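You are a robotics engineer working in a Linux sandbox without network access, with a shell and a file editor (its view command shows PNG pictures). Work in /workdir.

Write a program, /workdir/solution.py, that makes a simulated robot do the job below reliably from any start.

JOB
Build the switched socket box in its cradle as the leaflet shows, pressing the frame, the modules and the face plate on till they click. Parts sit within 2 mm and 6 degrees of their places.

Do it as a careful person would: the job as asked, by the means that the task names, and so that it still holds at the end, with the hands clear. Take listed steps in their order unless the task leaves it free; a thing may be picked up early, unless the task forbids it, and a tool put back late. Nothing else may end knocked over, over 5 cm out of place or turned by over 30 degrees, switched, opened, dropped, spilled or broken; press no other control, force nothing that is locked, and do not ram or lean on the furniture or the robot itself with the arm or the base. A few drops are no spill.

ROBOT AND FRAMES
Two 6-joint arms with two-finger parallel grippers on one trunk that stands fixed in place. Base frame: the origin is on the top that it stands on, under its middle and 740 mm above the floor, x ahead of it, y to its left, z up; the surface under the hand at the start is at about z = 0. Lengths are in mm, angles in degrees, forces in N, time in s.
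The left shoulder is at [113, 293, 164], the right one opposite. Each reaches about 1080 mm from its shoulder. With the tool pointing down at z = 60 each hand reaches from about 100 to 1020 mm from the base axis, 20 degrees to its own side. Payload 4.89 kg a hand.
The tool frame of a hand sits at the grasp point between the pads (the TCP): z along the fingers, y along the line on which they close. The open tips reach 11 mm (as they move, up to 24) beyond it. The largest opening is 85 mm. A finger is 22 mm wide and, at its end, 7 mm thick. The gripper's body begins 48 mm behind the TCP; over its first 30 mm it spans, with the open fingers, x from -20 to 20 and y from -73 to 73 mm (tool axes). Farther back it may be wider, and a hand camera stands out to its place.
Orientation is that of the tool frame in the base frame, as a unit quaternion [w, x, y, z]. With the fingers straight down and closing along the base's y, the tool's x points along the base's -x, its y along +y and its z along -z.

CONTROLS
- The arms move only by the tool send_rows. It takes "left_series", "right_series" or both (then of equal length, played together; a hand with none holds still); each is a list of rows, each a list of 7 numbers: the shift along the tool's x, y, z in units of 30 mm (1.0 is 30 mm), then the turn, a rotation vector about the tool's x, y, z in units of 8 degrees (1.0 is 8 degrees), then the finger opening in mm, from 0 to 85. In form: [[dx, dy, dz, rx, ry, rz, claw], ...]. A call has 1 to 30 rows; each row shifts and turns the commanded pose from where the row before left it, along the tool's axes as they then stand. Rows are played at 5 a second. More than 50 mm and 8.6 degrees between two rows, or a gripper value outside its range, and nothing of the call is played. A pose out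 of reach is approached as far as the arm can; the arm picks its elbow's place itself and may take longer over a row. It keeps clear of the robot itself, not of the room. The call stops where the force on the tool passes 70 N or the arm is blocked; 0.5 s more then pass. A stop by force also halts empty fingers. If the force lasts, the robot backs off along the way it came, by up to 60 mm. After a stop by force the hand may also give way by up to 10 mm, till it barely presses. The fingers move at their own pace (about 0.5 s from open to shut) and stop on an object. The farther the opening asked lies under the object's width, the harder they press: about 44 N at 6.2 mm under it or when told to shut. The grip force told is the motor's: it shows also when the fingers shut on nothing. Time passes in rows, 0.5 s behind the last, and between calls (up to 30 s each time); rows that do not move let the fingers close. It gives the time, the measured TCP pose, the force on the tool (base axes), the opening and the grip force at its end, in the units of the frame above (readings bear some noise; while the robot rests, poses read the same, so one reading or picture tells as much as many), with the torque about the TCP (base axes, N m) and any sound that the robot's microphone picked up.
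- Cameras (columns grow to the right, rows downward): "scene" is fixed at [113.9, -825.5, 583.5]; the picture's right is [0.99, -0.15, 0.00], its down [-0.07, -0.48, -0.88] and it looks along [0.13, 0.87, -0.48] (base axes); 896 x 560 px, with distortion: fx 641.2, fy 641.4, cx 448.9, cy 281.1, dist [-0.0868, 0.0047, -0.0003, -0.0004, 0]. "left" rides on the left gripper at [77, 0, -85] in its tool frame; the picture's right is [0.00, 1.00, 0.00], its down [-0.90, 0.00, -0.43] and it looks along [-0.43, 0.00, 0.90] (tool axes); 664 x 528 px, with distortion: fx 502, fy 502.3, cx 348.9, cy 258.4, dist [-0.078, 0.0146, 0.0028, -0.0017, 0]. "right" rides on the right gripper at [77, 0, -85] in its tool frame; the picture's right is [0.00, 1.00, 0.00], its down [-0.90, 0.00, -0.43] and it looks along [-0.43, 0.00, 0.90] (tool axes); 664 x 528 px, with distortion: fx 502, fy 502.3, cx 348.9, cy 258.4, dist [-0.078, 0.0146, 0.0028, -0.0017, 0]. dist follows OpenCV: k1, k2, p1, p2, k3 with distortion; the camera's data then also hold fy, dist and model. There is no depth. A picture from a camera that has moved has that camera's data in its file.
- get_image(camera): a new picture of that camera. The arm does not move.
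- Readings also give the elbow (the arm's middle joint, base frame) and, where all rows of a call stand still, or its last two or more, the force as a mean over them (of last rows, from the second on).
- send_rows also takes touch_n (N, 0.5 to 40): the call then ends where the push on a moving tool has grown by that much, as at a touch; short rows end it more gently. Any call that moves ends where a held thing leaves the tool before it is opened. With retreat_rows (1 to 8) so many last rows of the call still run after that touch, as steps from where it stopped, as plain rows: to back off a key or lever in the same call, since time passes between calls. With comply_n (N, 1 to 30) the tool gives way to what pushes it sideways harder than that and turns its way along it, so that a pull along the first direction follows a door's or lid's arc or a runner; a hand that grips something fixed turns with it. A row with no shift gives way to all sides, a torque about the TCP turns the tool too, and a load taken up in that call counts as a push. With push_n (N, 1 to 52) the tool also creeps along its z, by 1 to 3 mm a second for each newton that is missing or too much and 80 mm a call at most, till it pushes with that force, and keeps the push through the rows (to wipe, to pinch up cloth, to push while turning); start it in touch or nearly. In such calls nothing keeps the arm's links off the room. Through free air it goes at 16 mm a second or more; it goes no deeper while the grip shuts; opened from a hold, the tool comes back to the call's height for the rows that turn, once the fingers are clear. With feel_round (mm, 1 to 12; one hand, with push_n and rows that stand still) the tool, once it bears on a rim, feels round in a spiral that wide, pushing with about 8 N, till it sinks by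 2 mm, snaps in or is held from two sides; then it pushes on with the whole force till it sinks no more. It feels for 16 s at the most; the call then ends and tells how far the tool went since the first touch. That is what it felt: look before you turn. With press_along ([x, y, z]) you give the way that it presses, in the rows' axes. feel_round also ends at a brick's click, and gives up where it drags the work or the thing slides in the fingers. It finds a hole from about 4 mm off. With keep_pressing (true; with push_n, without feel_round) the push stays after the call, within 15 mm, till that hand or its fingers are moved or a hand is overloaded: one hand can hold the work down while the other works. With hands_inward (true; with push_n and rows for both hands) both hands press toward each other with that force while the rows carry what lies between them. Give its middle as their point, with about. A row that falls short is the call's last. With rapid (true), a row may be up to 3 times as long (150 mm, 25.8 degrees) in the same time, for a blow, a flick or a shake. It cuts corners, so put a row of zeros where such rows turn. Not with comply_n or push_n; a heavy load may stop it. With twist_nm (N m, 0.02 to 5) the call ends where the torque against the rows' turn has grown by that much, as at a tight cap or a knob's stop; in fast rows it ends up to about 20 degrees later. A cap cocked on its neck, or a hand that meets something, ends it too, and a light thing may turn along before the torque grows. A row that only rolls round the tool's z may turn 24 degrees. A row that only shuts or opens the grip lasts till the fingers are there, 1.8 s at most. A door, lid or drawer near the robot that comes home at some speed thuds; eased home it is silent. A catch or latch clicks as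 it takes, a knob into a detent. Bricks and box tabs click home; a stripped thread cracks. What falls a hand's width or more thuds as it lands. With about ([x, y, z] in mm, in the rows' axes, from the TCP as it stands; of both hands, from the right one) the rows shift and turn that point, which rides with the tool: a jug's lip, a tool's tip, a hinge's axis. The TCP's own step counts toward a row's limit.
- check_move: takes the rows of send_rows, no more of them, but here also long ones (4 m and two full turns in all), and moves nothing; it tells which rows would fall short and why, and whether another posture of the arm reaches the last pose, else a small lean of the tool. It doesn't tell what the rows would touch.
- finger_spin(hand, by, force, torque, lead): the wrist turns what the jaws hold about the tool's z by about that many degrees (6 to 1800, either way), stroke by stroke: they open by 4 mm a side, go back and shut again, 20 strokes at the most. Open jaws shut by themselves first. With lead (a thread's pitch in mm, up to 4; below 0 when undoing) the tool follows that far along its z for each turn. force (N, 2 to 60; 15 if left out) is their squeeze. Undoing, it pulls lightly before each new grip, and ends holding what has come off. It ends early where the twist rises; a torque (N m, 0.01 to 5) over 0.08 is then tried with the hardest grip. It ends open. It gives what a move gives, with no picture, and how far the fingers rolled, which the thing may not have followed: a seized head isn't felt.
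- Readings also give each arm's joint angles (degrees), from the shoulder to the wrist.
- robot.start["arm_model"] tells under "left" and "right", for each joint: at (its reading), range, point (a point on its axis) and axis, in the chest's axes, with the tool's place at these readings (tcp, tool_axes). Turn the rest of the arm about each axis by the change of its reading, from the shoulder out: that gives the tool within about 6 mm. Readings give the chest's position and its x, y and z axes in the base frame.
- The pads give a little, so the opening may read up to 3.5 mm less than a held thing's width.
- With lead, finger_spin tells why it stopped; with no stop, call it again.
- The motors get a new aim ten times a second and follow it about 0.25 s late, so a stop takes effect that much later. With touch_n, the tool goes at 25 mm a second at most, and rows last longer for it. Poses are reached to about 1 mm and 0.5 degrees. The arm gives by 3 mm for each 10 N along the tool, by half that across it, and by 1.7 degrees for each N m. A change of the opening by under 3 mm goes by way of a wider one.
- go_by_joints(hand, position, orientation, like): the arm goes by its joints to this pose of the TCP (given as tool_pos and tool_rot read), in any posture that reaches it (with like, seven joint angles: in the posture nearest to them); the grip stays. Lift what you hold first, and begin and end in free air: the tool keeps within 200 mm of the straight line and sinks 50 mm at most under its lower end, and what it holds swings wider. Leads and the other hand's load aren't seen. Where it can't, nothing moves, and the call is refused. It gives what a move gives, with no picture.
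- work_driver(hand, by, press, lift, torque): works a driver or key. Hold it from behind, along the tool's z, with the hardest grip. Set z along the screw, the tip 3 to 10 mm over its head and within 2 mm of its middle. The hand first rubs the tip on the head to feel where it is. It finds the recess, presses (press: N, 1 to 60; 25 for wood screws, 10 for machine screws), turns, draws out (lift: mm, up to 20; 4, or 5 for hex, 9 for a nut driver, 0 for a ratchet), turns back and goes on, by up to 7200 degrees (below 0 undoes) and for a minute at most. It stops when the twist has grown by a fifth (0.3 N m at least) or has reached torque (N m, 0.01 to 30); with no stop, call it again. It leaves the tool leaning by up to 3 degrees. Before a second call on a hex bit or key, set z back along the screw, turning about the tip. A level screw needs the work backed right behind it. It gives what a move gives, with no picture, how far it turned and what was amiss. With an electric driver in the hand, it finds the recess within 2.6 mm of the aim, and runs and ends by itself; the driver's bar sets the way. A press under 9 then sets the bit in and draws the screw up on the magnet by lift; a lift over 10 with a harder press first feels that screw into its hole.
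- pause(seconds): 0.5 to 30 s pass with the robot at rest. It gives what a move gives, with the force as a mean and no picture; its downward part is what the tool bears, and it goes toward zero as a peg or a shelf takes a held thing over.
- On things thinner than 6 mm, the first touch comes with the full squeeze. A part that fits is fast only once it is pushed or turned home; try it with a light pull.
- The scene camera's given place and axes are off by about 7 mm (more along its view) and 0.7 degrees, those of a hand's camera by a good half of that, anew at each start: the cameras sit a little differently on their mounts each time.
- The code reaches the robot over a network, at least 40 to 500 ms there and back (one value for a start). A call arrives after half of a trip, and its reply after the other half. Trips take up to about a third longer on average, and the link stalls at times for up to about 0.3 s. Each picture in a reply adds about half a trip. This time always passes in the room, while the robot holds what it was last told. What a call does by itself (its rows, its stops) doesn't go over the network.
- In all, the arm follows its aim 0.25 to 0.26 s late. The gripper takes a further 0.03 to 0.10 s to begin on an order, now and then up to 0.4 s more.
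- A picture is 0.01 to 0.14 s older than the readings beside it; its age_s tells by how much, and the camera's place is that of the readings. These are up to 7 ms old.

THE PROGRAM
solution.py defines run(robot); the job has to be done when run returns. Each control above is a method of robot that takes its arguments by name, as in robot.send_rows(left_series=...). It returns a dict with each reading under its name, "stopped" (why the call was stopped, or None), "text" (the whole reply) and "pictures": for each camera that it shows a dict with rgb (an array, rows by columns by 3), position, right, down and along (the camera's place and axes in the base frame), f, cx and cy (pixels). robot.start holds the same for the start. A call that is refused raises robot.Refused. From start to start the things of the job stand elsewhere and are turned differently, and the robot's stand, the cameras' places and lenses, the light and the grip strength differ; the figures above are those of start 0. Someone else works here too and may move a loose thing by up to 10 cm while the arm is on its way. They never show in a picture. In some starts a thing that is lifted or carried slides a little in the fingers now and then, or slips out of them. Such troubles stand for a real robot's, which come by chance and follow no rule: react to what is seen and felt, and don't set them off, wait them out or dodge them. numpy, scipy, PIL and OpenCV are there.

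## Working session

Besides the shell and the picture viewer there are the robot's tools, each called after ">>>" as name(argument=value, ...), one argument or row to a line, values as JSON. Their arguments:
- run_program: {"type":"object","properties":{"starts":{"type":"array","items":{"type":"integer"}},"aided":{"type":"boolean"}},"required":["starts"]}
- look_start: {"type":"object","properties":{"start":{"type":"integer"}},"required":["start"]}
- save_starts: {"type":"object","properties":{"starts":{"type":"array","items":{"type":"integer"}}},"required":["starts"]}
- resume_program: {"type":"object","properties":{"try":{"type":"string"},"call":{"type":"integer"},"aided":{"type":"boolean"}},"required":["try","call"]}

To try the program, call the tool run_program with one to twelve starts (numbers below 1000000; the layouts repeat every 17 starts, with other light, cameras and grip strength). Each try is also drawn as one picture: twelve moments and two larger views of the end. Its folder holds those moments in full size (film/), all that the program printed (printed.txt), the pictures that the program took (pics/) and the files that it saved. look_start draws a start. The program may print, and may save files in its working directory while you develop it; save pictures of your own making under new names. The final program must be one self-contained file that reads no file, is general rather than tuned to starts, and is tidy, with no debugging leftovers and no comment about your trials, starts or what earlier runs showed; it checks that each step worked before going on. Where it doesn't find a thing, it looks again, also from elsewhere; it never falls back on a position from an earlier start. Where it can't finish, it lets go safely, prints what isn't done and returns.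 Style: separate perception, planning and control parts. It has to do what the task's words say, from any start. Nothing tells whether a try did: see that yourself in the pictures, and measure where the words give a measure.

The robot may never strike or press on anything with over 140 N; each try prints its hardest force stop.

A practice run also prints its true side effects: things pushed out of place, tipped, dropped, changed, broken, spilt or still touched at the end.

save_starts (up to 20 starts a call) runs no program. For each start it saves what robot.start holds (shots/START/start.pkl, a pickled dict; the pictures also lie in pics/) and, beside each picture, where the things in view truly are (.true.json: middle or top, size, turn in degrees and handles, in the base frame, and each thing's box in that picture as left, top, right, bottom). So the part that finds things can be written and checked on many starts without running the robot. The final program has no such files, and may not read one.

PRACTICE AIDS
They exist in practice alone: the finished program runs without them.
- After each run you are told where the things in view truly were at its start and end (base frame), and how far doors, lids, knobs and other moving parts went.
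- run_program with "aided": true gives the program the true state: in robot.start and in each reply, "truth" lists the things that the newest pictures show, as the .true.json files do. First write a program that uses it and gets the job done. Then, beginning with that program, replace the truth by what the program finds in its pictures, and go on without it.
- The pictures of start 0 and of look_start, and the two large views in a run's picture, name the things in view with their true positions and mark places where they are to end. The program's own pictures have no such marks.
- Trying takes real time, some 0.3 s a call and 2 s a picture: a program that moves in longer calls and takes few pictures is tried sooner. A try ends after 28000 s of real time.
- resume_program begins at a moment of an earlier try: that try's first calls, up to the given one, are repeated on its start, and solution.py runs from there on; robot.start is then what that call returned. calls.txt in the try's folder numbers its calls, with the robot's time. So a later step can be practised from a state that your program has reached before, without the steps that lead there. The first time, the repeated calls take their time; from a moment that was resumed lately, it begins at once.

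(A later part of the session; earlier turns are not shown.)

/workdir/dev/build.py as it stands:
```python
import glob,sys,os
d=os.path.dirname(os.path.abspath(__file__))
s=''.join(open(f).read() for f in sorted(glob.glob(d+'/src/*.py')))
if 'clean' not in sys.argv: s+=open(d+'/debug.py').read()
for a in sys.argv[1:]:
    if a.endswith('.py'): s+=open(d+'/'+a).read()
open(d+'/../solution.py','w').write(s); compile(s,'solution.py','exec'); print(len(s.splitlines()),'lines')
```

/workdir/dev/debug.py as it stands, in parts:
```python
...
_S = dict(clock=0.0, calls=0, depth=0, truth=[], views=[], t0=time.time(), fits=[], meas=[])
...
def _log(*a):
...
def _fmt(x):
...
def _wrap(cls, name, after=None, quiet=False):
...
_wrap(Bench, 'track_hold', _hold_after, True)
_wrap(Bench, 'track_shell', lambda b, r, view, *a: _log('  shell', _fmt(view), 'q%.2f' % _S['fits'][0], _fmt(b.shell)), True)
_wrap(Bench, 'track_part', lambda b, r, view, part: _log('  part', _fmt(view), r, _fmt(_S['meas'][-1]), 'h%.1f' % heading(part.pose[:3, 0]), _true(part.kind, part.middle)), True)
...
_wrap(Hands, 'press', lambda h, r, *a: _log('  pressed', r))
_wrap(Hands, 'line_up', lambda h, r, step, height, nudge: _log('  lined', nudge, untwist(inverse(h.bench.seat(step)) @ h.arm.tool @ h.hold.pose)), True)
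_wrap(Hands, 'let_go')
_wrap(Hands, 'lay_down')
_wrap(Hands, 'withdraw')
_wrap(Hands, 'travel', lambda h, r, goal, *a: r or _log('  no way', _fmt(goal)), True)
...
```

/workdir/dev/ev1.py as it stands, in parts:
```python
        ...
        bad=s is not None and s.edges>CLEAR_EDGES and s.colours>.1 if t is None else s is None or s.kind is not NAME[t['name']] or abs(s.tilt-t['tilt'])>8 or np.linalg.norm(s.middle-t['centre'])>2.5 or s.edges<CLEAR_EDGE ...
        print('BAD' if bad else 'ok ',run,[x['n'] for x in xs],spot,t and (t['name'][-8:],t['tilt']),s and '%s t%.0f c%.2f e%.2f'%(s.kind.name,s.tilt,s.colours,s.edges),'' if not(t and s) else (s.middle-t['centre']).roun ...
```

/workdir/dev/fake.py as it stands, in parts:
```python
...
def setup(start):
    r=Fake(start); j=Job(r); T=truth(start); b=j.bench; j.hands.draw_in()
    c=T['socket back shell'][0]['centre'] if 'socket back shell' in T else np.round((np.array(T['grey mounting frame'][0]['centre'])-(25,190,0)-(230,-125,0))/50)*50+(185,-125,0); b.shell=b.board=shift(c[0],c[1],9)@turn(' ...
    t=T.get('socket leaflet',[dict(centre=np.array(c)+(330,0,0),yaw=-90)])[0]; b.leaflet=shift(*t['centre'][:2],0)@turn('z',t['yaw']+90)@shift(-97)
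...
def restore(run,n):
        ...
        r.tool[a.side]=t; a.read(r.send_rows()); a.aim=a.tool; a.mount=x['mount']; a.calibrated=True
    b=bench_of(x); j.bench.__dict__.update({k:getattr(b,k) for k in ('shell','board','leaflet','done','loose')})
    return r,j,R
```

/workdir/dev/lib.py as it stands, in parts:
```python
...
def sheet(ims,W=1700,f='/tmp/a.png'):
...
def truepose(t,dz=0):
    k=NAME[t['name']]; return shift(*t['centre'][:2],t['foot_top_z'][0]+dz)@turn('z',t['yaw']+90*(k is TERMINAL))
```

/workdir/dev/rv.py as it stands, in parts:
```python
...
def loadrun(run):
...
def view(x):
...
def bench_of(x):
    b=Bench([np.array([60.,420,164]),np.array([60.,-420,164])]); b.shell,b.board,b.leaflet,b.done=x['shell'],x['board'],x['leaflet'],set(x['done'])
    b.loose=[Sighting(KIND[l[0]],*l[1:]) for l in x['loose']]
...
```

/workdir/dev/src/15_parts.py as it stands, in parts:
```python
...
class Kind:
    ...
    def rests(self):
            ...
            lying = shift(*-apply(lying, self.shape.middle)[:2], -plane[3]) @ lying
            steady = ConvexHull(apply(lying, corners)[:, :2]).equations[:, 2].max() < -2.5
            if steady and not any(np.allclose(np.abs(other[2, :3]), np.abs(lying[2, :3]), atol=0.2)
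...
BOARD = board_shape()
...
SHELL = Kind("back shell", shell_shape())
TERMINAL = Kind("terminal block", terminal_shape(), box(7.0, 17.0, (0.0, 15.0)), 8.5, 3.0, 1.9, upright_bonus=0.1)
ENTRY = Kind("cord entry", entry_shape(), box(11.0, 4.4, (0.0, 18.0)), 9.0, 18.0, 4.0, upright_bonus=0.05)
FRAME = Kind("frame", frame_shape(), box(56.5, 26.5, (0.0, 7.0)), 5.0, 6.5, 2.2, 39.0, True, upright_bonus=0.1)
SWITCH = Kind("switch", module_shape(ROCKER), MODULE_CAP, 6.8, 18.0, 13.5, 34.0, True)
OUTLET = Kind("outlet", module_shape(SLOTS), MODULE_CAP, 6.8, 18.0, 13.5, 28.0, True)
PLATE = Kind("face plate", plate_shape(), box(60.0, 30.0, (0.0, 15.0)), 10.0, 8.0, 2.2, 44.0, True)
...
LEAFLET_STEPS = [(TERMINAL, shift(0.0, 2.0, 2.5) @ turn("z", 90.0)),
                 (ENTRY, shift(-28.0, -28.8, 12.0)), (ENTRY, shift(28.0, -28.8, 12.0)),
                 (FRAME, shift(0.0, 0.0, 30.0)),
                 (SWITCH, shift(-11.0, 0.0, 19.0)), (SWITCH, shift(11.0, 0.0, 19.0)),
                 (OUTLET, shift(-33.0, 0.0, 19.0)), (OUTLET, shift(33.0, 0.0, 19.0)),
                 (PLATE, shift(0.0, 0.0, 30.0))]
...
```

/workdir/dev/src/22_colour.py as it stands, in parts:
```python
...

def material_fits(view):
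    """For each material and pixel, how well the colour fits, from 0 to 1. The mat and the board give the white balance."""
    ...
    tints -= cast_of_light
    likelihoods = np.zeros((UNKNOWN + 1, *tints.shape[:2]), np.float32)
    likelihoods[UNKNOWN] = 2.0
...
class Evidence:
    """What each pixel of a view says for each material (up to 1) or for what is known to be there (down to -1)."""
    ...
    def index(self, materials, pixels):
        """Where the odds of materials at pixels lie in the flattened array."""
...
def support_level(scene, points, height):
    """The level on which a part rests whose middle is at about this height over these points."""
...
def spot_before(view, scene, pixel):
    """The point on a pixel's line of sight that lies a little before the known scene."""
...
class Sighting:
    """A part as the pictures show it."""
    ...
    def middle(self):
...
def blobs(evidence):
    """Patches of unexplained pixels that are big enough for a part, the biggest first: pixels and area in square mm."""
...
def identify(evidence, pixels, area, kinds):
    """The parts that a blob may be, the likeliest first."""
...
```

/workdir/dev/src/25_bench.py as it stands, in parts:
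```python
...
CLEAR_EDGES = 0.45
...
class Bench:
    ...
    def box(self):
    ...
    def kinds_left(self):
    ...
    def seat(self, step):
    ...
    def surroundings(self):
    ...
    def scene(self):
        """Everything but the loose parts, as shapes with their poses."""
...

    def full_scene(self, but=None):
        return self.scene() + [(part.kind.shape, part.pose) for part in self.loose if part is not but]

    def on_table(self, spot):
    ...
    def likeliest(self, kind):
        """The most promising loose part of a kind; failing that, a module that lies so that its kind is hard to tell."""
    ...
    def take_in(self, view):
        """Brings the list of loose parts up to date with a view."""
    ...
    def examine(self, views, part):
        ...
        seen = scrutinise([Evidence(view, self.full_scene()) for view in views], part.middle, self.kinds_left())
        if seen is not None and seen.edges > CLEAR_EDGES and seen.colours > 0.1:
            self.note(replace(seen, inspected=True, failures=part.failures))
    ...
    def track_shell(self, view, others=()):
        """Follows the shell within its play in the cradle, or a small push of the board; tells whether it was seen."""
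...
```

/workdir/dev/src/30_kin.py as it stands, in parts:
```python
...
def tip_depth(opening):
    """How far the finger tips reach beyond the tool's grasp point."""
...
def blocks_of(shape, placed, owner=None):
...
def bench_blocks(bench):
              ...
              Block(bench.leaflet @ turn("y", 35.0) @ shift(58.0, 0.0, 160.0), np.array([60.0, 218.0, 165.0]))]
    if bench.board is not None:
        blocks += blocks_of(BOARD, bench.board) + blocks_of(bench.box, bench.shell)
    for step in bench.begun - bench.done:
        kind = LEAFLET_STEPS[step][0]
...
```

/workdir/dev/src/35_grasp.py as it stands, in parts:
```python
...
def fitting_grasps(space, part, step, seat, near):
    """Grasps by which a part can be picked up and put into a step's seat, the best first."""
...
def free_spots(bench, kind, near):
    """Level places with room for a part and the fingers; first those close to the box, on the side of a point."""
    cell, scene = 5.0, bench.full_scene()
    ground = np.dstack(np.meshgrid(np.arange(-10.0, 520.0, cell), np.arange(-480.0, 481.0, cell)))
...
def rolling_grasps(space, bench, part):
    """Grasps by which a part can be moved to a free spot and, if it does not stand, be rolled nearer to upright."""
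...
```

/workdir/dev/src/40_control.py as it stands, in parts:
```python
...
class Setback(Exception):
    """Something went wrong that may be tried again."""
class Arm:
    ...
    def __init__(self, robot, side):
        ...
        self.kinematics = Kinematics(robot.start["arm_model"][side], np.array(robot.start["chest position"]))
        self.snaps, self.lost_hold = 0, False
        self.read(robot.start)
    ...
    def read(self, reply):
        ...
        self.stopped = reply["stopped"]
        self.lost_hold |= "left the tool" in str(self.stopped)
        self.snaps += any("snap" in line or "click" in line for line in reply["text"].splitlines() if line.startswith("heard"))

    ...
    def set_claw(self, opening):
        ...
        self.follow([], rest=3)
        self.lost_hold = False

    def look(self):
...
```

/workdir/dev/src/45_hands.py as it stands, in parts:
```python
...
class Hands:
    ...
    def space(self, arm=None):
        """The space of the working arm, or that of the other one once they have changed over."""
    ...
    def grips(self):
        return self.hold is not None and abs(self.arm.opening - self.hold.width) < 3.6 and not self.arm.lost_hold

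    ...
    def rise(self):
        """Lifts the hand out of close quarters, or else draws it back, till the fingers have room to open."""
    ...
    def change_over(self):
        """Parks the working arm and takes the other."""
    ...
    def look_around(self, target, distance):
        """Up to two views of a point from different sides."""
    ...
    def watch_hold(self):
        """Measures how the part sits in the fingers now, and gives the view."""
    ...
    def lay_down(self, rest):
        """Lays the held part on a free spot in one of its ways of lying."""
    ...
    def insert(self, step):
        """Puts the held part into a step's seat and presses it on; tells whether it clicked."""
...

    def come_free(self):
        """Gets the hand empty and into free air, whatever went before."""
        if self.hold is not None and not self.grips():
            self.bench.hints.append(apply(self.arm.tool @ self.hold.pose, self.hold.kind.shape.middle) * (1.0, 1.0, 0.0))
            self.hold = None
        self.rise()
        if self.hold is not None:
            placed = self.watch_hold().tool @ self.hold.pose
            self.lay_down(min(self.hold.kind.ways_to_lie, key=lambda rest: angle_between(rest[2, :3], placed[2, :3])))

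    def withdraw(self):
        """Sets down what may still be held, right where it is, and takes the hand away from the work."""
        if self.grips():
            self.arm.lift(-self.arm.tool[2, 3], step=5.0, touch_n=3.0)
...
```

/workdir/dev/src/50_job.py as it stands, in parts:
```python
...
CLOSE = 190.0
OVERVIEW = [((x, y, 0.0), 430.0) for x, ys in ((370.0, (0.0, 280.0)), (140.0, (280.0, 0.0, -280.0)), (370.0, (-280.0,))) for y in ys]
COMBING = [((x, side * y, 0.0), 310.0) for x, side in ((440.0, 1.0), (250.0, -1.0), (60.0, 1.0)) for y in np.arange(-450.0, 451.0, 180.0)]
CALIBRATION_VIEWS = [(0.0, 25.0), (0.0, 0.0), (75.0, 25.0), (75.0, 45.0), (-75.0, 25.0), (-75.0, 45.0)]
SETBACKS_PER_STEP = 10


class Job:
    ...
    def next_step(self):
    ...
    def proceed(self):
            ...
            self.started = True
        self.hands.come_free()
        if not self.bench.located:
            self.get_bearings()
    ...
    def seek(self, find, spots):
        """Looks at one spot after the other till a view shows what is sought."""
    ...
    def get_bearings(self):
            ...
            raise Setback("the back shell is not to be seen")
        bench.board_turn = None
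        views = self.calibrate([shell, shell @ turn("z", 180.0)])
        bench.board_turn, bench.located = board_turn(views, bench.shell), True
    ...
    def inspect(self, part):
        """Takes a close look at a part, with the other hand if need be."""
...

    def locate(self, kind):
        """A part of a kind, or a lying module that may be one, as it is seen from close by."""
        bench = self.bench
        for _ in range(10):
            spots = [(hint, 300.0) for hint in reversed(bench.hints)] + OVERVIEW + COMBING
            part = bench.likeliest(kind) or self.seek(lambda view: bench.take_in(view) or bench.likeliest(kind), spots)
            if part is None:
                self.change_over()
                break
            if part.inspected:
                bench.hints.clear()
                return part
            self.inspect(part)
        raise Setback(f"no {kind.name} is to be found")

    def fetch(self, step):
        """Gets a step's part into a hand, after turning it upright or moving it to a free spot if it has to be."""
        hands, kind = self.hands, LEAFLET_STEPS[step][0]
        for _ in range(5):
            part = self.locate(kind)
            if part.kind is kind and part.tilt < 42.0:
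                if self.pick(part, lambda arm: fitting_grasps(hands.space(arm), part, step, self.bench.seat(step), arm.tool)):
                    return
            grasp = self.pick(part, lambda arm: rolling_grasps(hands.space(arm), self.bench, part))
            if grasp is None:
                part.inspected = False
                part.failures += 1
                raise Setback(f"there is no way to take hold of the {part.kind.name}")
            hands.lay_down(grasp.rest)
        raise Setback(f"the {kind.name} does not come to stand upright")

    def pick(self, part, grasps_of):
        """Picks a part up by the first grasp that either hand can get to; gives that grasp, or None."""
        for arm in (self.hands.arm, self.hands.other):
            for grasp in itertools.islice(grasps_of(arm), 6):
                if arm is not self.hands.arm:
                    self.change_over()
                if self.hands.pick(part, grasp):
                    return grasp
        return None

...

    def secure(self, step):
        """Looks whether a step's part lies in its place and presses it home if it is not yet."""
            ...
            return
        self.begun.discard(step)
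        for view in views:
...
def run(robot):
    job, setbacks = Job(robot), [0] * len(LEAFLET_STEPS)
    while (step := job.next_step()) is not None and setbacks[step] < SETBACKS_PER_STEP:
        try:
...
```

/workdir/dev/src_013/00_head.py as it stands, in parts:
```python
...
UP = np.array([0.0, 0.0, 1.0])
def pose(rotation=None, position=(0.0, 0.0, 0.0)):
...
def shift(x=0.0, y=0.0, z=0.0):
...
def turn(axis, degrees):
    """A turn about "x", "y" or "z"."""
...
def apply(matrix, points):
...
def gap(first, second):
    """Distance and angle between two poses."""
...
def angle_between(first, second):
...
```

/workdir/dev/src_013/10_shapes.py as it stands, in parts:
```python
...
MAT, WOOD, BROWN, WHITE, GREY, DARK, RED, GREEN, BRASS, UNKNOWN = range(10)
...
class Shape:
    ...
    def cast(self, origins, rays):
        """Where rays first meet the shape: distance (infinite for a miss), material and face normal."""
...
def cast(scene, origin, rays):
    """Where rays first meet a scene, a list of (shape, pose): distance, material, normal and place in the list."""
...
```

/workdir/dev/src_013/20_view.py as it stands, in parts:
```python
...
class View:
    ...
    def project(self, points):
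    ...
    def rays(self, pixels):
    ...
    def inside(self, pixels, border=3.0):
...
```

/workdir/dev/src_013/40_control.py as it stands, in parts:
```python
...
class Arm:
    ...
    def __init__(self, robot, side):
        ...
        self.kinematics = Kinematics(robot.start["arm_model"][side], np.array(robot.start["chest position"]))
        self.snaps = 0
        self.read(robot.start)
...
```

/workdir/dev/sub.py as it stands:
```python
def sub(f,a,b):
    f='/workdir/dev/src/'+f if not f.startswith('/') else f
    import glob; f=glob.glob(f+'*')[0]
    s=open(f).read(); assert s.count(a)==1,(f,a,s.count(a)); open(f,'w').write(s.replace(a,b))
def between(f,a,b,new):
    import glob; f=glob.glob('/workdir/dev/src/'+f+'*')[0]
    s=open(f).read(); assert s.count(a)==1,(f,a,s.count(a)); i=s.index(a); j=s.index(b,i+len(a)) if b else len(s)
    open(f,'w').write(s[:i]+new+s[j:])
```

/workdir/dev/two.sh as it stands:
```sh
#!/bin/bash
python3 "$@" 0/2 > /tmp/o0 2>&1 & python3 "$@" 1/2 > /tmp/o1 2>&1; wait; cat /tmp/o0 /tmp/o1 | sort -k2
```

```bash
cd /workdir/dev; cat > /tmp/e3.py <<'E'
import sys; sys.path.insert(0,'/workdir/dev')
from sub import *
sub('40','''        self.lost_hold |= "left the tool" in str(self.stopped)
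''','')
sub('40','self.snaps, self.lost_hold = 0, False','self.snaps = 0')
sub('40','        self.lost_hold = False\n','')
sub('45',' and not self.arm.lost_hold','')
sub('50','        bench.board_turn = None\n','        bench.shell, bench.board_turn = shell, None\n')
sub('30','''    if bench.board is not None:
        blocks += blocks_of(BOARD, bench.board) + blocks_of(bench.box, bench.shell)
''','''    for shape, placed in ((BOARD, bench.board), (bench.box, bench.shell)):
        blocks += [] if placed is None else blocks_of(shape, placed)
''')
between('45','    def come_free(self):','    def withdraw','''    def come_free(self):
        """Gets the hand empty and into free air, whatever went before; gives the spot over which a part was lost, if one was."""
        lost = None
        if self.hold is not None and not self.grips():
            lost, self.hold = apply(self.arm.tool @ self.hold.pose, self.hold.kind.shape.middle) * (1.0, 1.0, 0.0), None
            self.bench.hints.append(lost)
        self.rise()
        if self.hold is not None:
            placed = self.watch_hold().tool @ self.hold.pose
            self.lay_down(min(self.hold.kind.ways_to_lie, key=lambda rest: angle_between(rest[2, :3], placed[2, :3])))
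        return lost

''')
sub('50','''        self.hands.come_free()
''','''        lost = self.hands.come_free()
        if lost is not None and self.next_step() not in self.bench.begun:
            self.seek(self.bench.take_in, [(lost, 300.0)])
''')
between('50','    def locate(self, kind):','    def secure','''    def locate(self, kind):
        """A part of a kind, or a lying module that may be one, as it is seen from close by."""
        bench = self.bench
        for _ in range(10):
            spots = [(hint, 300.0) for hint in bench.hints[:-4:-1]] + OVERVIEW + COMBING
            part = bench.likeliest(kind) or self.seek(lambda view: bench.take_in(view) or bench.likeliest(kind), spots)
            if part is None:
                self.vain_searches += 1
                bench.dismissed.clear()
                self.change_over()
                break
            if part.inspected:
                return part
            self.inspect(part)
        raise Setback(f"no {kind.name} is to be found")

    def fetch(self, step):
        """Gets a step's part into a hand, after turning it upright or moving it to a free spot if it has to be."""
        hands, kind = self.hands, LEAFLET_STEPS[step][0]
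        for _ in range(5):
            part = self.locate(kind)
            if part.kind is kind and part.tilt < 42.0:
                if self.pick(part, lambda arm: fitting_grasps(hands.space(arm), part, step, self.bench.seat(step), arm.tool)):
                    return
            grasp = self.pick(part, lambda arm: rolling_grasps(hands.space(arm), self.bench, part))
            if grasp is None:
                part.inspected, part.failures, self.missed = False, part.failures + 1, []
                raise Setback(f"there is no way to take hold of the {part.kind.name}")
            hands.lay_down(grasp.rest)
        raise Setback(f"the {kind.name} does not come to stand upright")

    def pick(self, part, grasps_of):
        """Picks a part up by the first grasp that either hand can get to and that has not failed before; gives that grasp, or None."""
        for arm in (self.hands.arm, self.hands.other):
            untried = (grasp for grasp in grasps_of(arm)
                       if not any(by is arm and max(gap(tool, part.pose @ grasp.pose)) < 5.0 for by, tool in self.missed))
            for grasp in itertools.islice(untried, 8):
                if arm is not self.hands.arm:
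                    self.change_over()
                self.missed.append((arm, part.pose @ grasp.pose))
                if self.hands.pick(part, grasp):
                    self.missed = []
                    return grasp
        return None

    def box_views(self, step):
        views = self.hands.look_around(apply(self.bench.seat(step), LEAFLET_STEPS[step][0].shape.middle), CLOSE)
        if not views:
            raise Setback("there is no place from which to look at the box")
        self.bench.located = any(self.bench.track_shell(view) for view in reversed(views))
        if not self.bench.located:
            raise Setback("the box no longer stands where it was")
        return views

''')
sub('50','self.begun.discard(step)','bench.begun.discard(step)')
sub('50','setbacks[step] < SETBACKS_PER_STEP:','setbacks[step] < SETBACKS_PER_STEP and job.vain_searches < VAIN_SEARCHES:')
sub('50','SETBACKS_PER_STEP = 10\n','SETBACKS_PER_STEP = 12\nVAIN_SEARCHES = 4\n')
sub('/workdir/dev/debug.py',"lambda h, r, step, height, nudge: _log('  lined', nudge, ","lambda h, r, step, height: _log('  lined', ")
sub('/workdir/dev/debug.py',"_wrap(Hands, 'let_go')","_wrap(Hands, 'let_go')\n_wrap(Arm, 'feel_for_opening')\n_wrap(Arm, 'go_back')")
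sub('/workdir/dev/debug.py',"'q%.2f' % _S['fits'][0], _fmt(b.shell)","'q' + '/'.join('%.2f' % q for q in _S['fits']), _fmt(b.shell)")
sub('/workdir/dev/rv.py',"b.shell,b.board,b.leaflet,b.done=x['shell'],x['board'],x['leaflet'],set(x['done'])","b.shell,b.leaflet,b.done=x['shell'],x['leaflet'],set(x['done']); b.board_turn=None if x['board'] is None else np.eye(4); b.located=True")
sub('/workdir/dev/fake.py',"b.shell=b.board=shift(c[0],c[1],9)@turn('z',-90)","b.shell=shift(c[0],c[1],9)@turn('z',-90); b.board_turn=np.eye(4); b.located=True")
sub('/workdir/dev/fake.py',"('shell','board','leaflet','done','loose')","('shell','board_turn','leaflet','done','loose','located')")
E
python3 /tmp/e3.py; python3 build.py; cut -c1-150 /tmp/odd0.txt; awk '{print $(NF-3),$(NF-2),$(NF-1),$NF}' /tmp/false0.txt | tr '\n' ';'
```

```text
2150 lines
ok  013_start102 [245, 248] [188. 181.  10.] ('h module', 84) switch t84 c0.75 e0.57 [ 0.4  0.6 -0.3]
ok  013_start103 [205, 208] [159. 229.   4.] ('rd entry', 90) cord entry t90 c0.80 e0.49 [ 0.5 -0.4  0.6]
ok  013_start103 [49, 52] [282. 331.   7.] ('al block', 180) terminal block t180 c0.75 e0.79 [ 0.3  0.6 -1.5]
ok  013_start103 [62, 65] [282. 332.   6.] ('al block', 180) terminal block t180 c0.73 e0.72 [ 0.2  0.1 -1.3]
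ok  013_start103 [85, 88] [225. 135.  16.] ('al block', 90) terminal block t90 c0.66 e0.73 [0.  0.5 0. ]
ok  013_start105 [286, 289] [300. -38.  16.] ('rd entry', 90) cord entry t90 c0.53 e0.59 [0.7 0.  0.2]
ok  013_start106 [210, 213] [467.  53.  10.] ('h module', 84) switch t83 c0.69 e0.66 [ 0.4 -0.4 -0.6]
ok  013_start106 [231, 234] [155.  15.  10.] ('h module', 84) switch t83 c0.66 e0.67 [ 0.4 -0.1  0.3]
ok  013_start106 [398, 401] [355.  83.  19.] ('t module', 84) outlet t84 c0.58 e0.66 [ 0.1 -0.5 -0.1]
ok  013_start108 [286, 289] [ 464. -232.   10.] ('h module', 84) switch t83 c0.55 e0.57 [ 0.6 -0.1  0.4]
ok  013_start108 [292, 295] [ 467. -234.   10.] ('h module', 84) switch t83 c0.47 e0.50 [ 0.7 -0.3 -0.2]
ok  013_start111 [277, 280] [192. 186.  10.] ('t module', 84) outlet t83 c0.66 e0.48 [0.2 0.7 0.1]
ok  013_start111 [297, 300] [155.  55.  10.] ('t module', 84) outlet t84 c0.58 e0.69 [0.1 0.1 0.1]
ok  013_start111 [317, 320] [155.  -5.  10.] ('t module', 84) outlet t83 c0.62 e0.70 [-0.2  0.7 -0.1]
ok  013_start112 [116, 119] [262. -18.  16.] ('al block', 90) terminal block t91 c0.76 e0.74 [-0.8  1.  -0. ]
ok  013_start112 [434, 437] [93. 82. 10.] ('h module', 84) switch t83 c0.67 e0.77 [-0.1  0.1  0.2]
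ok  013_start112 [466, 469] [267.  -3.  19.] ('h module', 84) switch t83 c0.71 e0.77 [ 0.1 -0.1  0.7]
ok  013_start112 [50, 53] [353.  94.   7.] ('al block', 90) terminal block t90 c0.74 e0.58 [ 0.3  0.2 -0.4]
ok  013_start112 [98, 101] [265. -35.  16.] ('al block', 90) terminal block t91 c0.76 e0.77 [0.1 0.8 0.1]
ok  013_start113 [350, 353] [139. -87.  10.] ('t module', 84) outlet t83 c0.54 e0.53 [-0.1  0.   0.2]
ok  013_start113 [384, 387] [104. -17.  10.] ('t module', 84) outlet t84 c0.68 e0.57 [ 0.2  0.8 -0.2]
ok  013_start113 [50, 53] [398.  15.   7.] ('al block', 25) terminal block t24 c0.74 e0.67 [0.1 0.1 0.7]
ok  013_start117 [313, 316] [403.  43.  14.] ('t module', 21) outlet t21 c0.88 e0.82 [ 0.1  0.6 -0.6]
BAD 013_start105 [109, 112] [306. -36.  16.] ('rd entry', 90) face plate t90 c-0.30 e0.10 [-14.2 -18.6  33.5]
BAD 013_start105 [292, 295] [298. -41.  23.] ('rd entry', 90) cord entry t180 c0.45 e0.42 [ 3.1  0.1 -2.3]
BAD 013_start105 [310, 313] [305. -24.  22.] ('rd entry', 90) cord entry t0 c0.41 e0.24 [ 1.9 -0.5 -2.6]
BAD 013_start112 [456, 459] [266.  -5.  19.] ('h module', 84) outlet t83 c0.66 e0.58 [ 1.2 -0.   0.5]
BAD 013_start112 [73, 76] [265. -35.  16.] ('al block', 90) terminal block t180 c0.67 e0.73 [ 0.3 -0.1 -0. ]
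BAD 013_start113 [372, 375] [105. -15.  10.] ('t module', 84) outlet t84 c0.45 e0.43 [0.1 0.6 0.1]
outlet t6 c0.57 e0.27;outlet t0 c0.44 e0.23;-513. 10.] None None;-577. 13.] None None;76. 20.] None None;18. 10.] None None;-125. 10.] None None;plate t65 c0.67 e0.16;outlet t180 c-0.33 e0.05;111. 10.] None None;-25. 15.] None None;-51. 15.] None None;188. 10.] None None;281. 15.] None None;311. 19.] None None;504. 9.] None None;-30. 9.] None None;231. 11.] None None;27. 4.] None None;-126. 9.] None None;-120. 26.] None None;entry t90 c0.33 e0.10;entry t0 c0.21 e0.17;entry t90 c0.15 e0.18;entry t180 c0.24 e0.17;frame t0 c0.24 e0.17;frame t4 c0.22 e0.19;541. 19.] None None;entry t90 c-0.23 e0.15;outlet t180 c0.12 e0.26;92. 23.] None None;outlet t10 c0.47 e0.21;outlet t12 c0.43 e0.29;plate t90 c0.68 e0.08;outlet t83 c0.09 e0.26;entry t86 c0.41 e0.49;
```

```bash
cd /workdir/dev; time ./two.sh ev1.py 013 odd | cut -c1-150 > /tmp/odd1.txt; cat /tmp/odd1.txt
```

```text
ok  013_start102 [245, 248] [188. 181.  10.] ('h module', 84) switch t84 c0.74 e0.57 [ 0.4  0.6 -0.3]
ok  013_start103 [205, 208] [159. 229.   4.] ('rd entry', 90) cord entry t90 c0.80 e0.49 [ 0.5 -0.4  0.6]
ok  013_start103 [49, 52] [282. 331.   7.] ('al block', 180) terminal block t180 c0.67 e0.77 [ 0.3  0.6 -1.6]
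ok  013_start103 [62, 65] [282. 332.   6.] ('al block', 180) terminal block t180 c0.66 e0.71 [ 0.2  0.1 -1.4]
ok  013_start103 [85, 88] [225. 135.  16.] ('al block', 90) terminal block t90 c0.55 e0.71 [0.  0.5 0. ]
ok  013_start105 [286, 289] [300. -38.  16.] ('rd entry', 90) cord entry t90 c0.53 e0.59 [0.7 0.  0.2]
ok  013_start106 [210, 213] [467.  53.  10.] ('h module', 84) switch t84 c0.67 e0.65 [ 0.4 -0.4 -0.6]
ok  013_start106 [231, 234] [155.  15.  10.] ('h module', 84) switch t83 c0.64 e0.67 [ 0.4 -0.1  0.3]
ok  013_start106 [398, 401] [355.  83.  19.] ('t module', 84) outlet t84 c0.56 e0.66 [ 0.1 -0.5 -0.1]
ok  013_start108 [286, 289] [ 464. -232.   10.] ('h module', 84) switch t83 c0.55 e0.59 [ 0.6 -0.1  0.4]
ok  013_start108 [292, 295] [ 467. -234.   10.] ('h module', 84) switch t83 c0.47 e0.50 [ 0.7 -0.3 -0.2]
ok  013_start111 [277, 280] [192. 186.  10.] ('t module', 84) outlet t83 c0.65 e0.48 [0.2 0.7 0. ]
ok  013_start111 [297, 300] [155.  55.  10.] ('t module', 84) outlet t84 c0.57 e0.69 [0.1 0.1 0.1]
ok  013_start111 [317, 320] [155.  -5.  10.] ('t module', 84) outlet t83 c0.61 e0.70 [-0.2  0.7 -0.1]
ok  013_start112 [434, 437] [93. 82. 10.] ('h module', 84) switch t83 c0.66 e0.77 [-0.1  0.1  0.2]
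ok  013_start112 [466, 469] [267.  -3.  19.] ('h module', 84) switch t83 c0.71 e0.77 [ 0.1 -0.1  0.7]
ok  013_start112 [50, 53] [353.  94.   7.] ('al block', 90) terminal block t90 c0.66 e0.55 [ 0.3  0.2 -0.4]
ok  013_start112 [73, 76] [265. -35.  16.] ('al block', 90) terminal block t91 c0.59 e0.65 [ 0.6 -0.4  0.4]
ok  013_start112 [98, 101] [265. -35.  16.] ('al block', 90) terminal block t91 c0.71 e0.73 [0.1 0.8 0.1]
ok  013_start113 [350, 353] [139. -87.  10.] ('t module', 84) outlet t83 c0.52 e0.53 [-0.1  0.   0.2]
ok  013_start113 [372, 375] [105. -15.  10.] ('t module', 84) outlet t83 c0.59 e0.60 [-0.1  1.   0. ]
ok  013_start113 [384, 387] [104. -17.  10.] ('t module', 84) outlet t84 c0.69 e0.60 [-0.4  0.6  0.6]
ok  013_start113 [50, 53] [398.  15.   7.] ('al block', 25) terminal block t24 c0.66 e0.63 [0.1 0.1 0.7]
ok  013_start117 [313, 316] [403.  43.  14.] ('t module', 21) outlet t21 c0.87 e0.82 [ 0.1  0.6 -0.6]
BAD 013_start105 [109, 112] [306. -36.  16.] ('rd entry', 90) face plate t90 c-0.30 e0.11 [-13.4 -19.2  33.6]
BAD 013_start105 [292, 295] [298. -41.  23.] ('rd entry', 90) cord entry t0 c0.41 e0.34 [ 3.1  0.4 -2.9]
BAD 013_start105 [310, 313] [305. -24.  22.] ('rd entry', 90) cord entry t90 c0.41 e0.27 [ 0.5 -2.1 -0.7]
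BAD 013_start112 [116, 119] [262. -18.  16.] ('al block', 90) terminal block t176 c0.63 e0.70 [-0.2  0.5 -0.3]
BAD 013_start112 [456, 459] [266.  -5.  19.] ('h module', 84) outlet t83 c0.65 e0.58 [ 1.2 -0.   0.5]
real	0m50.966s
user	1m33.884s
sys	0m0.938s
```

```bash
cd /workdir/dev; cat > w4.py <<'E'
from ev1 import *
ims=[]
def show(run,ns,spot):
    R=loadrun(run); xs=[R[n] for n in ns]; spot=np.array(spot,float)
    b=bench_of(xs[-1]); b.loose=[p for p in b.loose if np.linalg.norm(p.middle-spot)>25 and p.edges>.45]
    vs=[view(x) for x in xs]; ev=[Evidence(v,b.full_scene()) for v in vs]
    t=min([t for x in xs for t in x['truth'] if t['name'] in NAME],key=lambda t:np.linalg.norm(np.subtract(t['centre'],spot))); print(run,ns,t['centre'],t['yaw'],t['tilt'],t['foot_top_z'])
    for e in ev:
        centre=e.view.project(spot)
        near=[(np.linalg.norm(p[::7]-centre,axis=1).min(),p,a) for p,a in blobs(e)]
        d,p,a=min(near,key=lambda b:b[0],default=(np.inf,None,None)); print(' blob',round(d),a and round(a))
        if d<70:
            for s in identify(e,p,a,b.kinds_left())[:5]: print('   ',s.kind.name,s.middle.round(1),s.pose[2,:3].round(1),'c%.2f e%.2f'%(s.colours,s.edges))
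        c=centre.astype(int); lo=np.maximum(c-90,0); im=e.view.rgb[lo[1]:c[1]+90,lo[0]:c[0]+90].clip(0,255).astype(np.uint8); m=e.unexplained[lo[1]:c[1]+90,lo[0]:c[0]+90].astype(np.uint8)
        im=cv2.resize(im,None,fx=2.3,fy=2.3); m=cv2.resize(m,None,fx=2.3,fy=2.3,interpolation=0)
        cv2.drawContours(im,cv2.findContours(m,cv2.RETR_LIST,cv2.CHAIN_APPROX_NONE)[0],-1,(255,0,255),1); ims.append(im)
for a in eval(sys.argv[1]): show(*a)
sheet(ims)
E
python3 w4.py "[('013_start112',[116,119],[262,-18,16]),('013_start105',[109,112],[306,-36,16]),('013_start105',[292,295],[298,-41,23]),('013_start105',[310,313],[305,-24,22])]"
```

```text
013_start112 [116, 119] [262.0, -19.0, 16.0] 57.0 90 [9.0, 23.0]
 blob 1 630
 blob 0 630
    terminal block [261.7 -18.5  15.9] [-0. -0. -1.] c0.60 e0.60
    terminal block [261.5 -18.   16.4] [-0. -0.  1.] c0.38 e0.55
    terminal block [262.  -18.1  15.6] [ 1. -0. -0.] c0.44 e0.41
013_start105 [109, 112] [298.0, -41.0, 23.0] 3.0 90 [12.0, 34.0]
 blob 1 2466
    face plate [284.9 -61.4  56.5] [ 0.  1. -0.] c0.02 e0.12
 blob 12 428
013_start105 [292, 295] [297.0, -41.0, 23.0] 34.0 90 [12.0, 34.0]
 blob 1 1677
    cord entry [303.1 -32.8  15.6] [-0. -1. -0.] c0.59 e0.21
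    outlet [292.8 -38.4  30.4] [-0.   1.   0.2] c0.28 e0.27
    switch [295.6 -36.   30.7] [-0.   1.   0.2] c0.31 e0.17
    outlet [293.8 -30.8  21.4] [ 1.  -0.   0.1] c0.20 e0.19
 blob 1 1995
    cord entry [299.6 -38.6  22.4] [-1.  0. -0.] c0.35 e0.19
    cord entry [299.8 -41.6  20.2] [-0. -0.  1.] c0.22 e0.20
    cord entry [301.3 -40.   20.3] [ 0.  0. -1.] c0.27 e0.18
    cord entry [307.4 -41.7  15.7] [ 0. -1.  0.] c0.26 e0.12
013_start105 [310, 313] [297.0, -41.0, 23.0] 34.0 90 [12.0, 34.0]
 blob 10 898
    cord entry [299.5 -47.5  15.6] [ 0. -1. -0.] c0.50 e0.25
    cord entry [297.4 -43.8  22.4] [-1.  0.  0.] c0.46 e0.26
    cord entry [298.3 -45.3  20.4] [-0. -0. -1.] c0.46 e0.26
    cord entry [298.4 -45.8  20.3] [ 0. -0.  1.] c0.40 e0.22
    switch [302.3 -45.8  30.7] [-0.   1.   0.2] c0.15 e0.20
 blob 17 102
    cord entry [285.  -36.   20.4] [-0.  0. -1.] c0.25 e0.36
    cord entry [285.8 -32.4  22.5] [-1.  0.  0.] c0.11 e0.18
```

View /tmp/a.png

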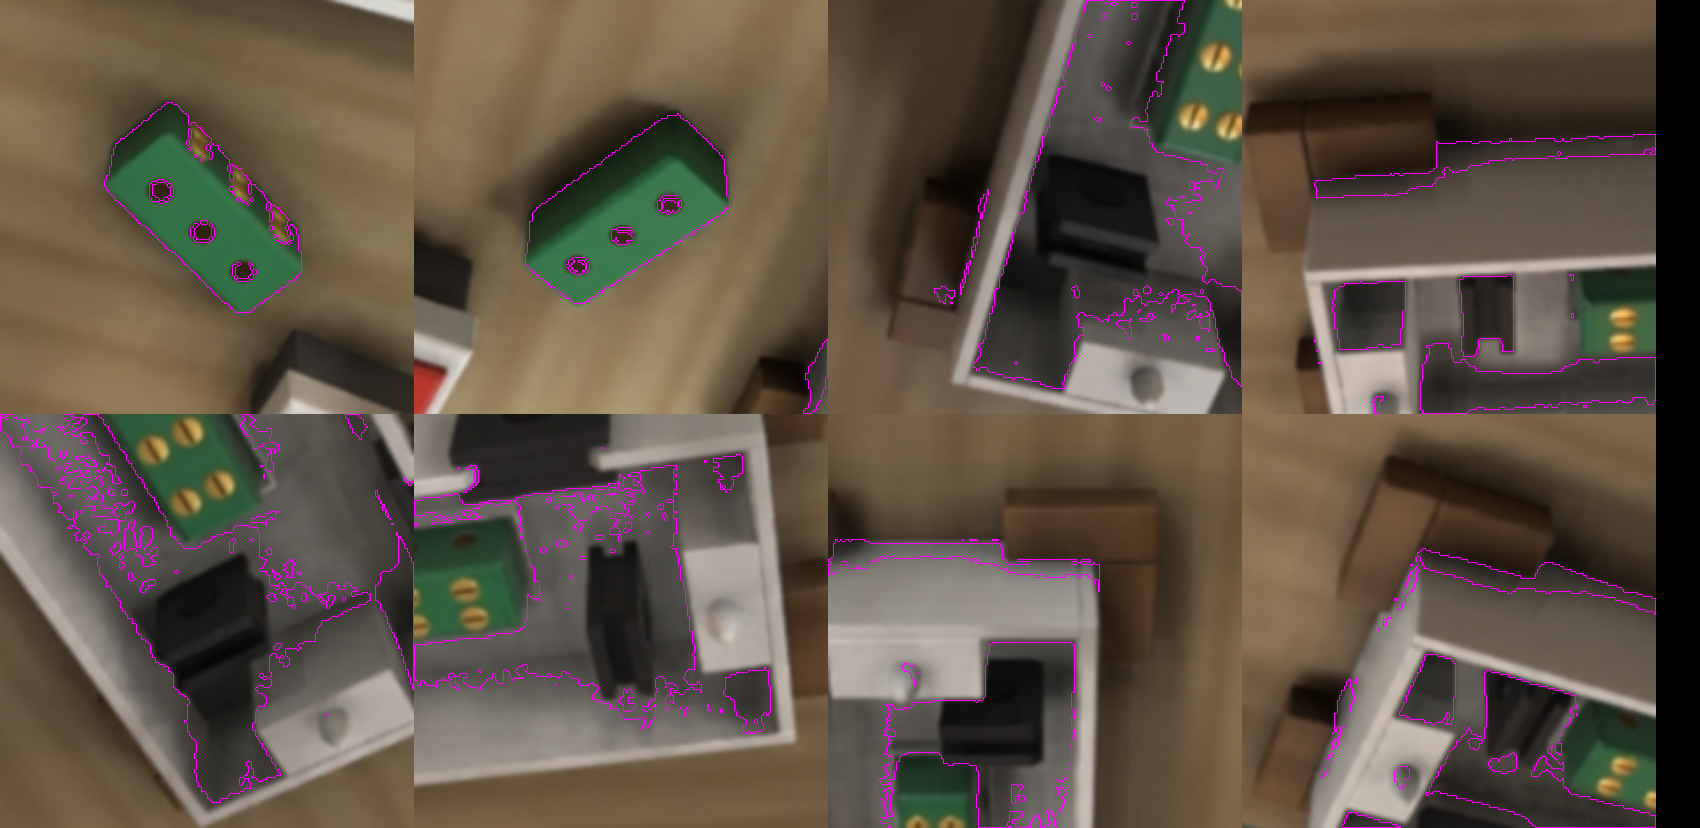

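```bash
cd /workdir/dev; cat > w5.py <<'E'
from ev1 import *
import inspect as I
src=open('src/22_colour.py').read(); f=src[src.index('def material_fits'):src.index('    likelihoods = np.zeros')].replace('material_fits','tints_of')+'    return tints\n'; exec(f)
for d in sorted(glob.glob('/workdir/runs/013*')):
    R=loadrun(os.path.basename(d)); W=[];D=[]
    xs=[x for x in R.values() if x['hold'] is None and x['done'] and 3 not in x['done'] and 1 in x['done']]
    for x in xs:
        v=view(x); b=bench_of(x); c=apply(b.shell,SHELL.shape.middle)
        if np.linalg.norm(c-v.origin)>260 or not v.inside(v.project(c),100): continue
        T=tints_of(v); g=np.dstack(np.meshgrid(np.arange(0,664,3),np.arange(0,528,3)))
        dist,mat,nor,own=cast([(b.box,b.shell),v.fingers]+b.surroundings(),v.origin,v.rays(g.reshape(-1,2)))
        for m,L in ((WHITE,W),(DARK,D)):
            k=cv2.erode(((mat==m)&(own==0)).reshape(g.shape[:2]).astype(np.uint8),np.ones((3,3)))>0
            L.append(T[::3,::3][k])
    if W:
        W=np.vstack(W);D=np.vstack(D); print(d[-3:],len(xs),'white',np.percentile(W[:,0],[.5,2,5,10,25,50]).round(2),'dark',np.percentile(D[:,0],[5,25,50,75,95]).round(2),W[W[:,0]<4.4,1:].mean(0),W[W[:,0]<4.4,1:].std(0))
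R=loadrun('013_start112'); x=R[116]; v=view(x); b=bench_of(R[119]);spot=np.array([262,-18,16.]); b.loose=[p for p in b.loose if np.linalg.norm(p.middle-spot)>25 and p.edges>.45]
s=spot_before(v,b.full_scene(),v.project(spot)); print(s,support_level(b.full_scene(),s+box(4.,4.,0.),s[2]), v.origin)
E
python3 w5.py
```

```text
102 18 white [3.78 4.01 4.28 4.45 4.68 4.88] dark [3.56 3.86 3.98 4.05 4.16] [ 0.02 -0.05] [0.01 0.02]
103 16 white [3.46 4.01 4.31 4.47 4.7  4.88] dark [3.36 3.62 3.93 4.05 4.09] [ 0.04 -0.03] [0.06 0.04]
104 10 white [3.65 3.89 4.16 4.39 4.61 4.84] dark [3.5  3.83 3.99 4.03 4.08] [ 0.02 -0.04] [0.02 0.02]
105 77 white [3.23 3.58 3.97 4.33 4.64 4.92] dark [3.51 3.84 3.94 3.99 4.09] [ 0.03 -0.05] [0.02 0.03]
106 10 white [3.56 3.94 4.15 4.35 4.6  4.85] dark [3.46 3.76 3.97 4.08 4.12] [ 0.03 -0.03] [0.04 0.03]
107 16 white [3.81 4.06 4.3  4.47 4.69 4.92] dark [3.57 3.83 4.   4.08 4.18] [ 0.03 -0.05] [0.02 0.02]
108 10 white [3.63 3.86 4.03 4.23 4.5  4.79] dark [3.39 3.83 4.01 4.11 4.18] [ 0.03 -0.06] [0.03 0.03]
111 10 white [3.6  3.82 4.13 4.36 4.6  4.84] dark [3.4  3.69 3.93 4.02 4.07] [ 0.03 -0.03] [0.03 0.03]
112 30 white [3.82 4.06 4.25 4.41 4.64 4.85] dark [3.33 3.62 3.83 3.96 4.03] [-0.1  -0.12] [0.24 0.16]
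113 15 white [3.65 3.92 4.13 4.29 4.52 4.75] dark [3.23 3.53 3.8  3.93 4.06] [ 0.06 -0.06] [0.02 0.02]
117 10 white [3.86 3.98 4.23 4.44 4.66 4.86] dark [3.61 3.9  4.04 4.11 4.14] [ 0.03 -0.04] [0.02 0.02]
118 10 white [3.72 3.94 4.25 4.47 4.7  4.89] dark [3.53 3.85 4.02 4.06 4.1 ] [ 0.02 -0.03] [0.03 0.02]
[197.61 -34.11 133.33] 124.62347653159242 [169.92 -41.03 183.78]
```

```bash
cd /workdir/dev; cat > /tmp/q.py <<'E'
import sys; sys.path.insert(0,'/workdir/dev')
from ev1 import *
R=loadrun('013_start112'); x=R[116]; v=view(x); b=bench_of(R[119]);spot=np.array([262,-18,16.])
for p in b.loose: print(p.kind.name,p.middle,round(p.tilt),round(p.colours,2),round(p.edges,2))
b.loose=[p for p in b.loose if np.linalg.norm(p.middle-spot)>25 and p.edges>.45]
print(cast(b.full_scene(),v.origin,v.rays([v.project(spot)])),len(b.scene()))
E
python3 /tmp/q.py
```

```text
face plate [ 298.91 -243.17   16.26] 0 0.93 0.92
outlet [430.46 464.91  13.42] 0 0.47 0.33
frame [254.56 164.91  22.31] 0 0.78 0.83
outlet [425.26 194.13  50.72] 0 0.32 0.34
cord entry [162.21 527.52  10.93] 90 0.52 0.51
switch [130.29  93.97  23.95] 0 0.82 0.92
cord entry [121.71 304.96   8.88] 0 0.73 0.72
outlet [   0.23 -219.29   13.45] 0 0.81 0.96
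cord entry [  21.32 -110.68    8.89] 0 0.57 0.98
outlet [ 413.4  -554.04   13.49] 0 0.57 0.29
outlet [ 327.   -161.35   22.43] 0 0.88 0.95
outlet [ 430.97 -477.14   13.42] 0 0.44 0.35
frame [185.93 -20.67  14.81] 0 0.15 0.21
switch [296.45  19.61  24.  ] 0 0.79 0.87
terminal block [261.7  -18.37  16.38] 180 0.74 0.68
frame [204.08 -17.01  68.07] 90 0.11 0.48
(array([67.96]), array([4]), array([[0., 0., 1.]]), array([13])) 4
```

```bash
cd /workdir/dev; cat > /tmp/e4.py <<'E'
import sys; sys.path.insert(0,'/workdir/dev')
from sub import *
sub('15','.equations[:, 2].max() < -2.5','.equations[:, 2].max() < -0.28 * apply(lying, self.shape.middle)[2]')
sub('25','''    def full_scene(self, but=None):
        return self.scene() + [(part.kind.shape, part.pose) for part in self.loose if part is not but]
''','''    def full_scene(self, but=None, edges=CLEAR_EDGES):
        """The scene together with those loose parts that were seen clearly enough."""
        return self.scene() + [(part.kind.shape, part.pose) for part in self.loose if part is not but and part.edges > edges]
''')
sub('35','bench.full_scene()','bench.full_scene(edges=0.0)')
sub('25','seen is not None and seen.edges > CLEAR_EDGES and seen.colours > 0.1','seen is not None and seen.edges > 0.4 and seen.colours > 0.1')
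E
python3 /tmp/e4.py; cat > t6.py <<'E'
from fake import *
for k in (TERMINAL,ENTRY,FRAME,SWITCH,OUTLET,PLATE): print(k.name,[r[2,:3].round(2).tolist() for r in k.rests])
def describe(g,p): 
    t=p.pose@g.pose; return 'w%.1f g%.0f tilt%.0f tip%s rest%s'%(g.width,g.gape,angle_between(t[:3,2],-UP),apply(g.pose,(0,0,tip_depth(g.width))).round(1),g.rest[2,:3].round(1))
r,j,T=setup(0); h=j.hands; b=j.bench
for k in (TERMINAL,ENTRY,SWITCH,OUTLET,FRAME,PLATE):
  for rest in k.rests:
    p=Sighting(k,shift(200,-260,0)@turn('z',70)@rest,.9,.9,1,200); b.loose=[p]; t=time.time()
    g=next(rolling_grasps(h.space(),b,p),None); print(k.name,rest[2,:3].round(1),g and describe(g,p),'%.1fs'%(time.time()-t))
for run,n in (('013_start108',289),):
    r,j,R=restore(run,n+1 if n+1 in R else n) if 0 else restore(run,292); h=j.hands;b=j.bench
    p=b.likeliest(SWITCH); print(p.middle,p.tilt); t=time.time()
    for arm in (h.arm,h.other): g=next(rolling_grasps(h.space(arm),b,p),None); print(arm.side,g and describe(g,p),'%.1fs'%(time.time()-t))
r,j,T=setup(6);h=j.hands;b=j.bench
for p in b.loose:
    if np.linalg.norm(p.middle[:2]-(144,-339))<20:
        t=time.time()
        for arm in (h.arm,h.other): g=next(rolling_grasps(h.space(arm),b,p),None); print(arm.side,next(fitting_grasps(h.space(arm),p,4,b.seat(4),arm.tool),None) is not None,g and describe(g,p),'%.1fs'%(time.time()-t))
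E
python3 t6.py
```

```text
terminal block [[0.0, 0.0, 1.0], [0.0, -1.0, 0.0], [1.0, -0.01, -0.01], [0.0, 0.0, -1.0]]
cord entry [[0.0, 0.0, 1.0], [-1.0, 0.0, 0.0], [0.0, -1.0, 0.0], [0.0, 0.0, -1.0]]
frame [[0.0, 0.0, 1.0], [0.0, 0.0, -1.0]]
switch [[0.0, 0.0, 1.0], [0.0, 0.99, 0.15], [-0.99, 0.0, 0.12], [0.0, 0.0, -1.0]]
outlet [[0.0, 0.0, 1.0], [0.0, 0.99, 0.15], [0.99, 0.0, 0.12], [0.0, 0.0, -1.0]]
face plate [[0.0, 0.0, 1.0], [0.0, 0.0, -1.0]]
terminal block [0. 0. 1.] w33.7 g48 tilt14 tip[-0.6  0.   5.1] rest[0. 0. 1.] 0.5s
terminal block [ 0. -1.  0.] w13.9 g28 tilt21 tip[0.  3.6 9. ] rest[ 0. -1.  0.] 0.7s
terminal block [ 1. -0. -0.] w33.7 g48 tilt14 tip[-2.4  0.   5.1] rest[ 1. -0. -0.] 0.3s
terminal block [ 0.  0. -1.] w33.7 g48 tilt45 tip[2.6 0.  5. ] rest[ 1. -0. -0.] 0.4s
cord entry [0. 0. 1.] w8.4 g22 tilt14 tip[-1.2  0.   4.2] rest[0. 0. 1.] 0.4s
cord entry [-1.  0.  0.] w8.4 g22 tilt52 tip[0.4 0.  8.4] rest[0. 0. 1.] 0.3s
cord entry [ 0. -1.  0.] None 98.1s
cord entry [ 0.  0. -1.] w8.4 g22 tilt38 tip[-0.4  0.   9.4] rest[1. 0. 0.] 0.7s
switch [0. 0. 1.] w39.9 g54 tilt14 tip[-3.4  0.  13.6] rest[0. 0. 1.] 0.5s
switch [0.  1.  0.2] w21.2 g35 tilt41 tip[ 0.  -0.5 14.5] rest[0. 0. 1.] 0.4s
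switch [-1.   0.   0.1] w39.9 g54 tilt42 tip[ 1.   0.  13.9] rest[0. 0. 1.] 0.4s
switch [ 0.  0. -1.] w34.4 g48 tilt48 tip[ 0.4  0.  10.7] rest[1.  0.  0.1] 0.5s
outlet [0. 0. 1.] w39.9 g54 tilt14 tip[-3.6  0.  11.6] rest[0. 0. 1.] 0.6s
outlet [0.  1.  0.2] w21.2 g35 tilt41 tip[ 0.   0.2 13.9] rest[0. 0. 1.] 0.4s
outlet [1.  0.  0.1] w34.4 g48 tilt14 tip[-3.6  0.   8.1] rest[1.  0.  0.1] 0.6s
outlet [ 0.  0. -1.] w34.4 g48 tilt41 tip[ 1.8  0.  11.6] rest[1.  0.  0.1] 0.7s
frame [0. 0. 1.] w53.0 g67 tilt14 tip[6.3 0.  4. ] rest[0. 0. 1.] 0.5s
frame [ 0.  0. -1.] w53.0 g67 tilt14 tip[6.3 0.  2.8] rest[ 0.  0. -1.] 0.3s
face plate [0. 0. 1.] w60.0 g74 tilt14 tip[5.4 0.  4.3] rest[0. 0. 1.] 0.5s
face plate [ 0.  0. -1.] w60.0 g74 tilt14 tip[ 5.4  0.  10.7] rest[ 0.  0. -1.] 0.5s
[ 466.63 -234.14   10.35] 83.39337180882448
right w34.4 g48 tilt0 tip[7.2 0.  5.1] rest[-1.   0.   0.1] 1.3s
left w34.4 g48 tilt0 tip[7.2 0.  5.1] rest[-1.   0.   0.1] 2.2s
```

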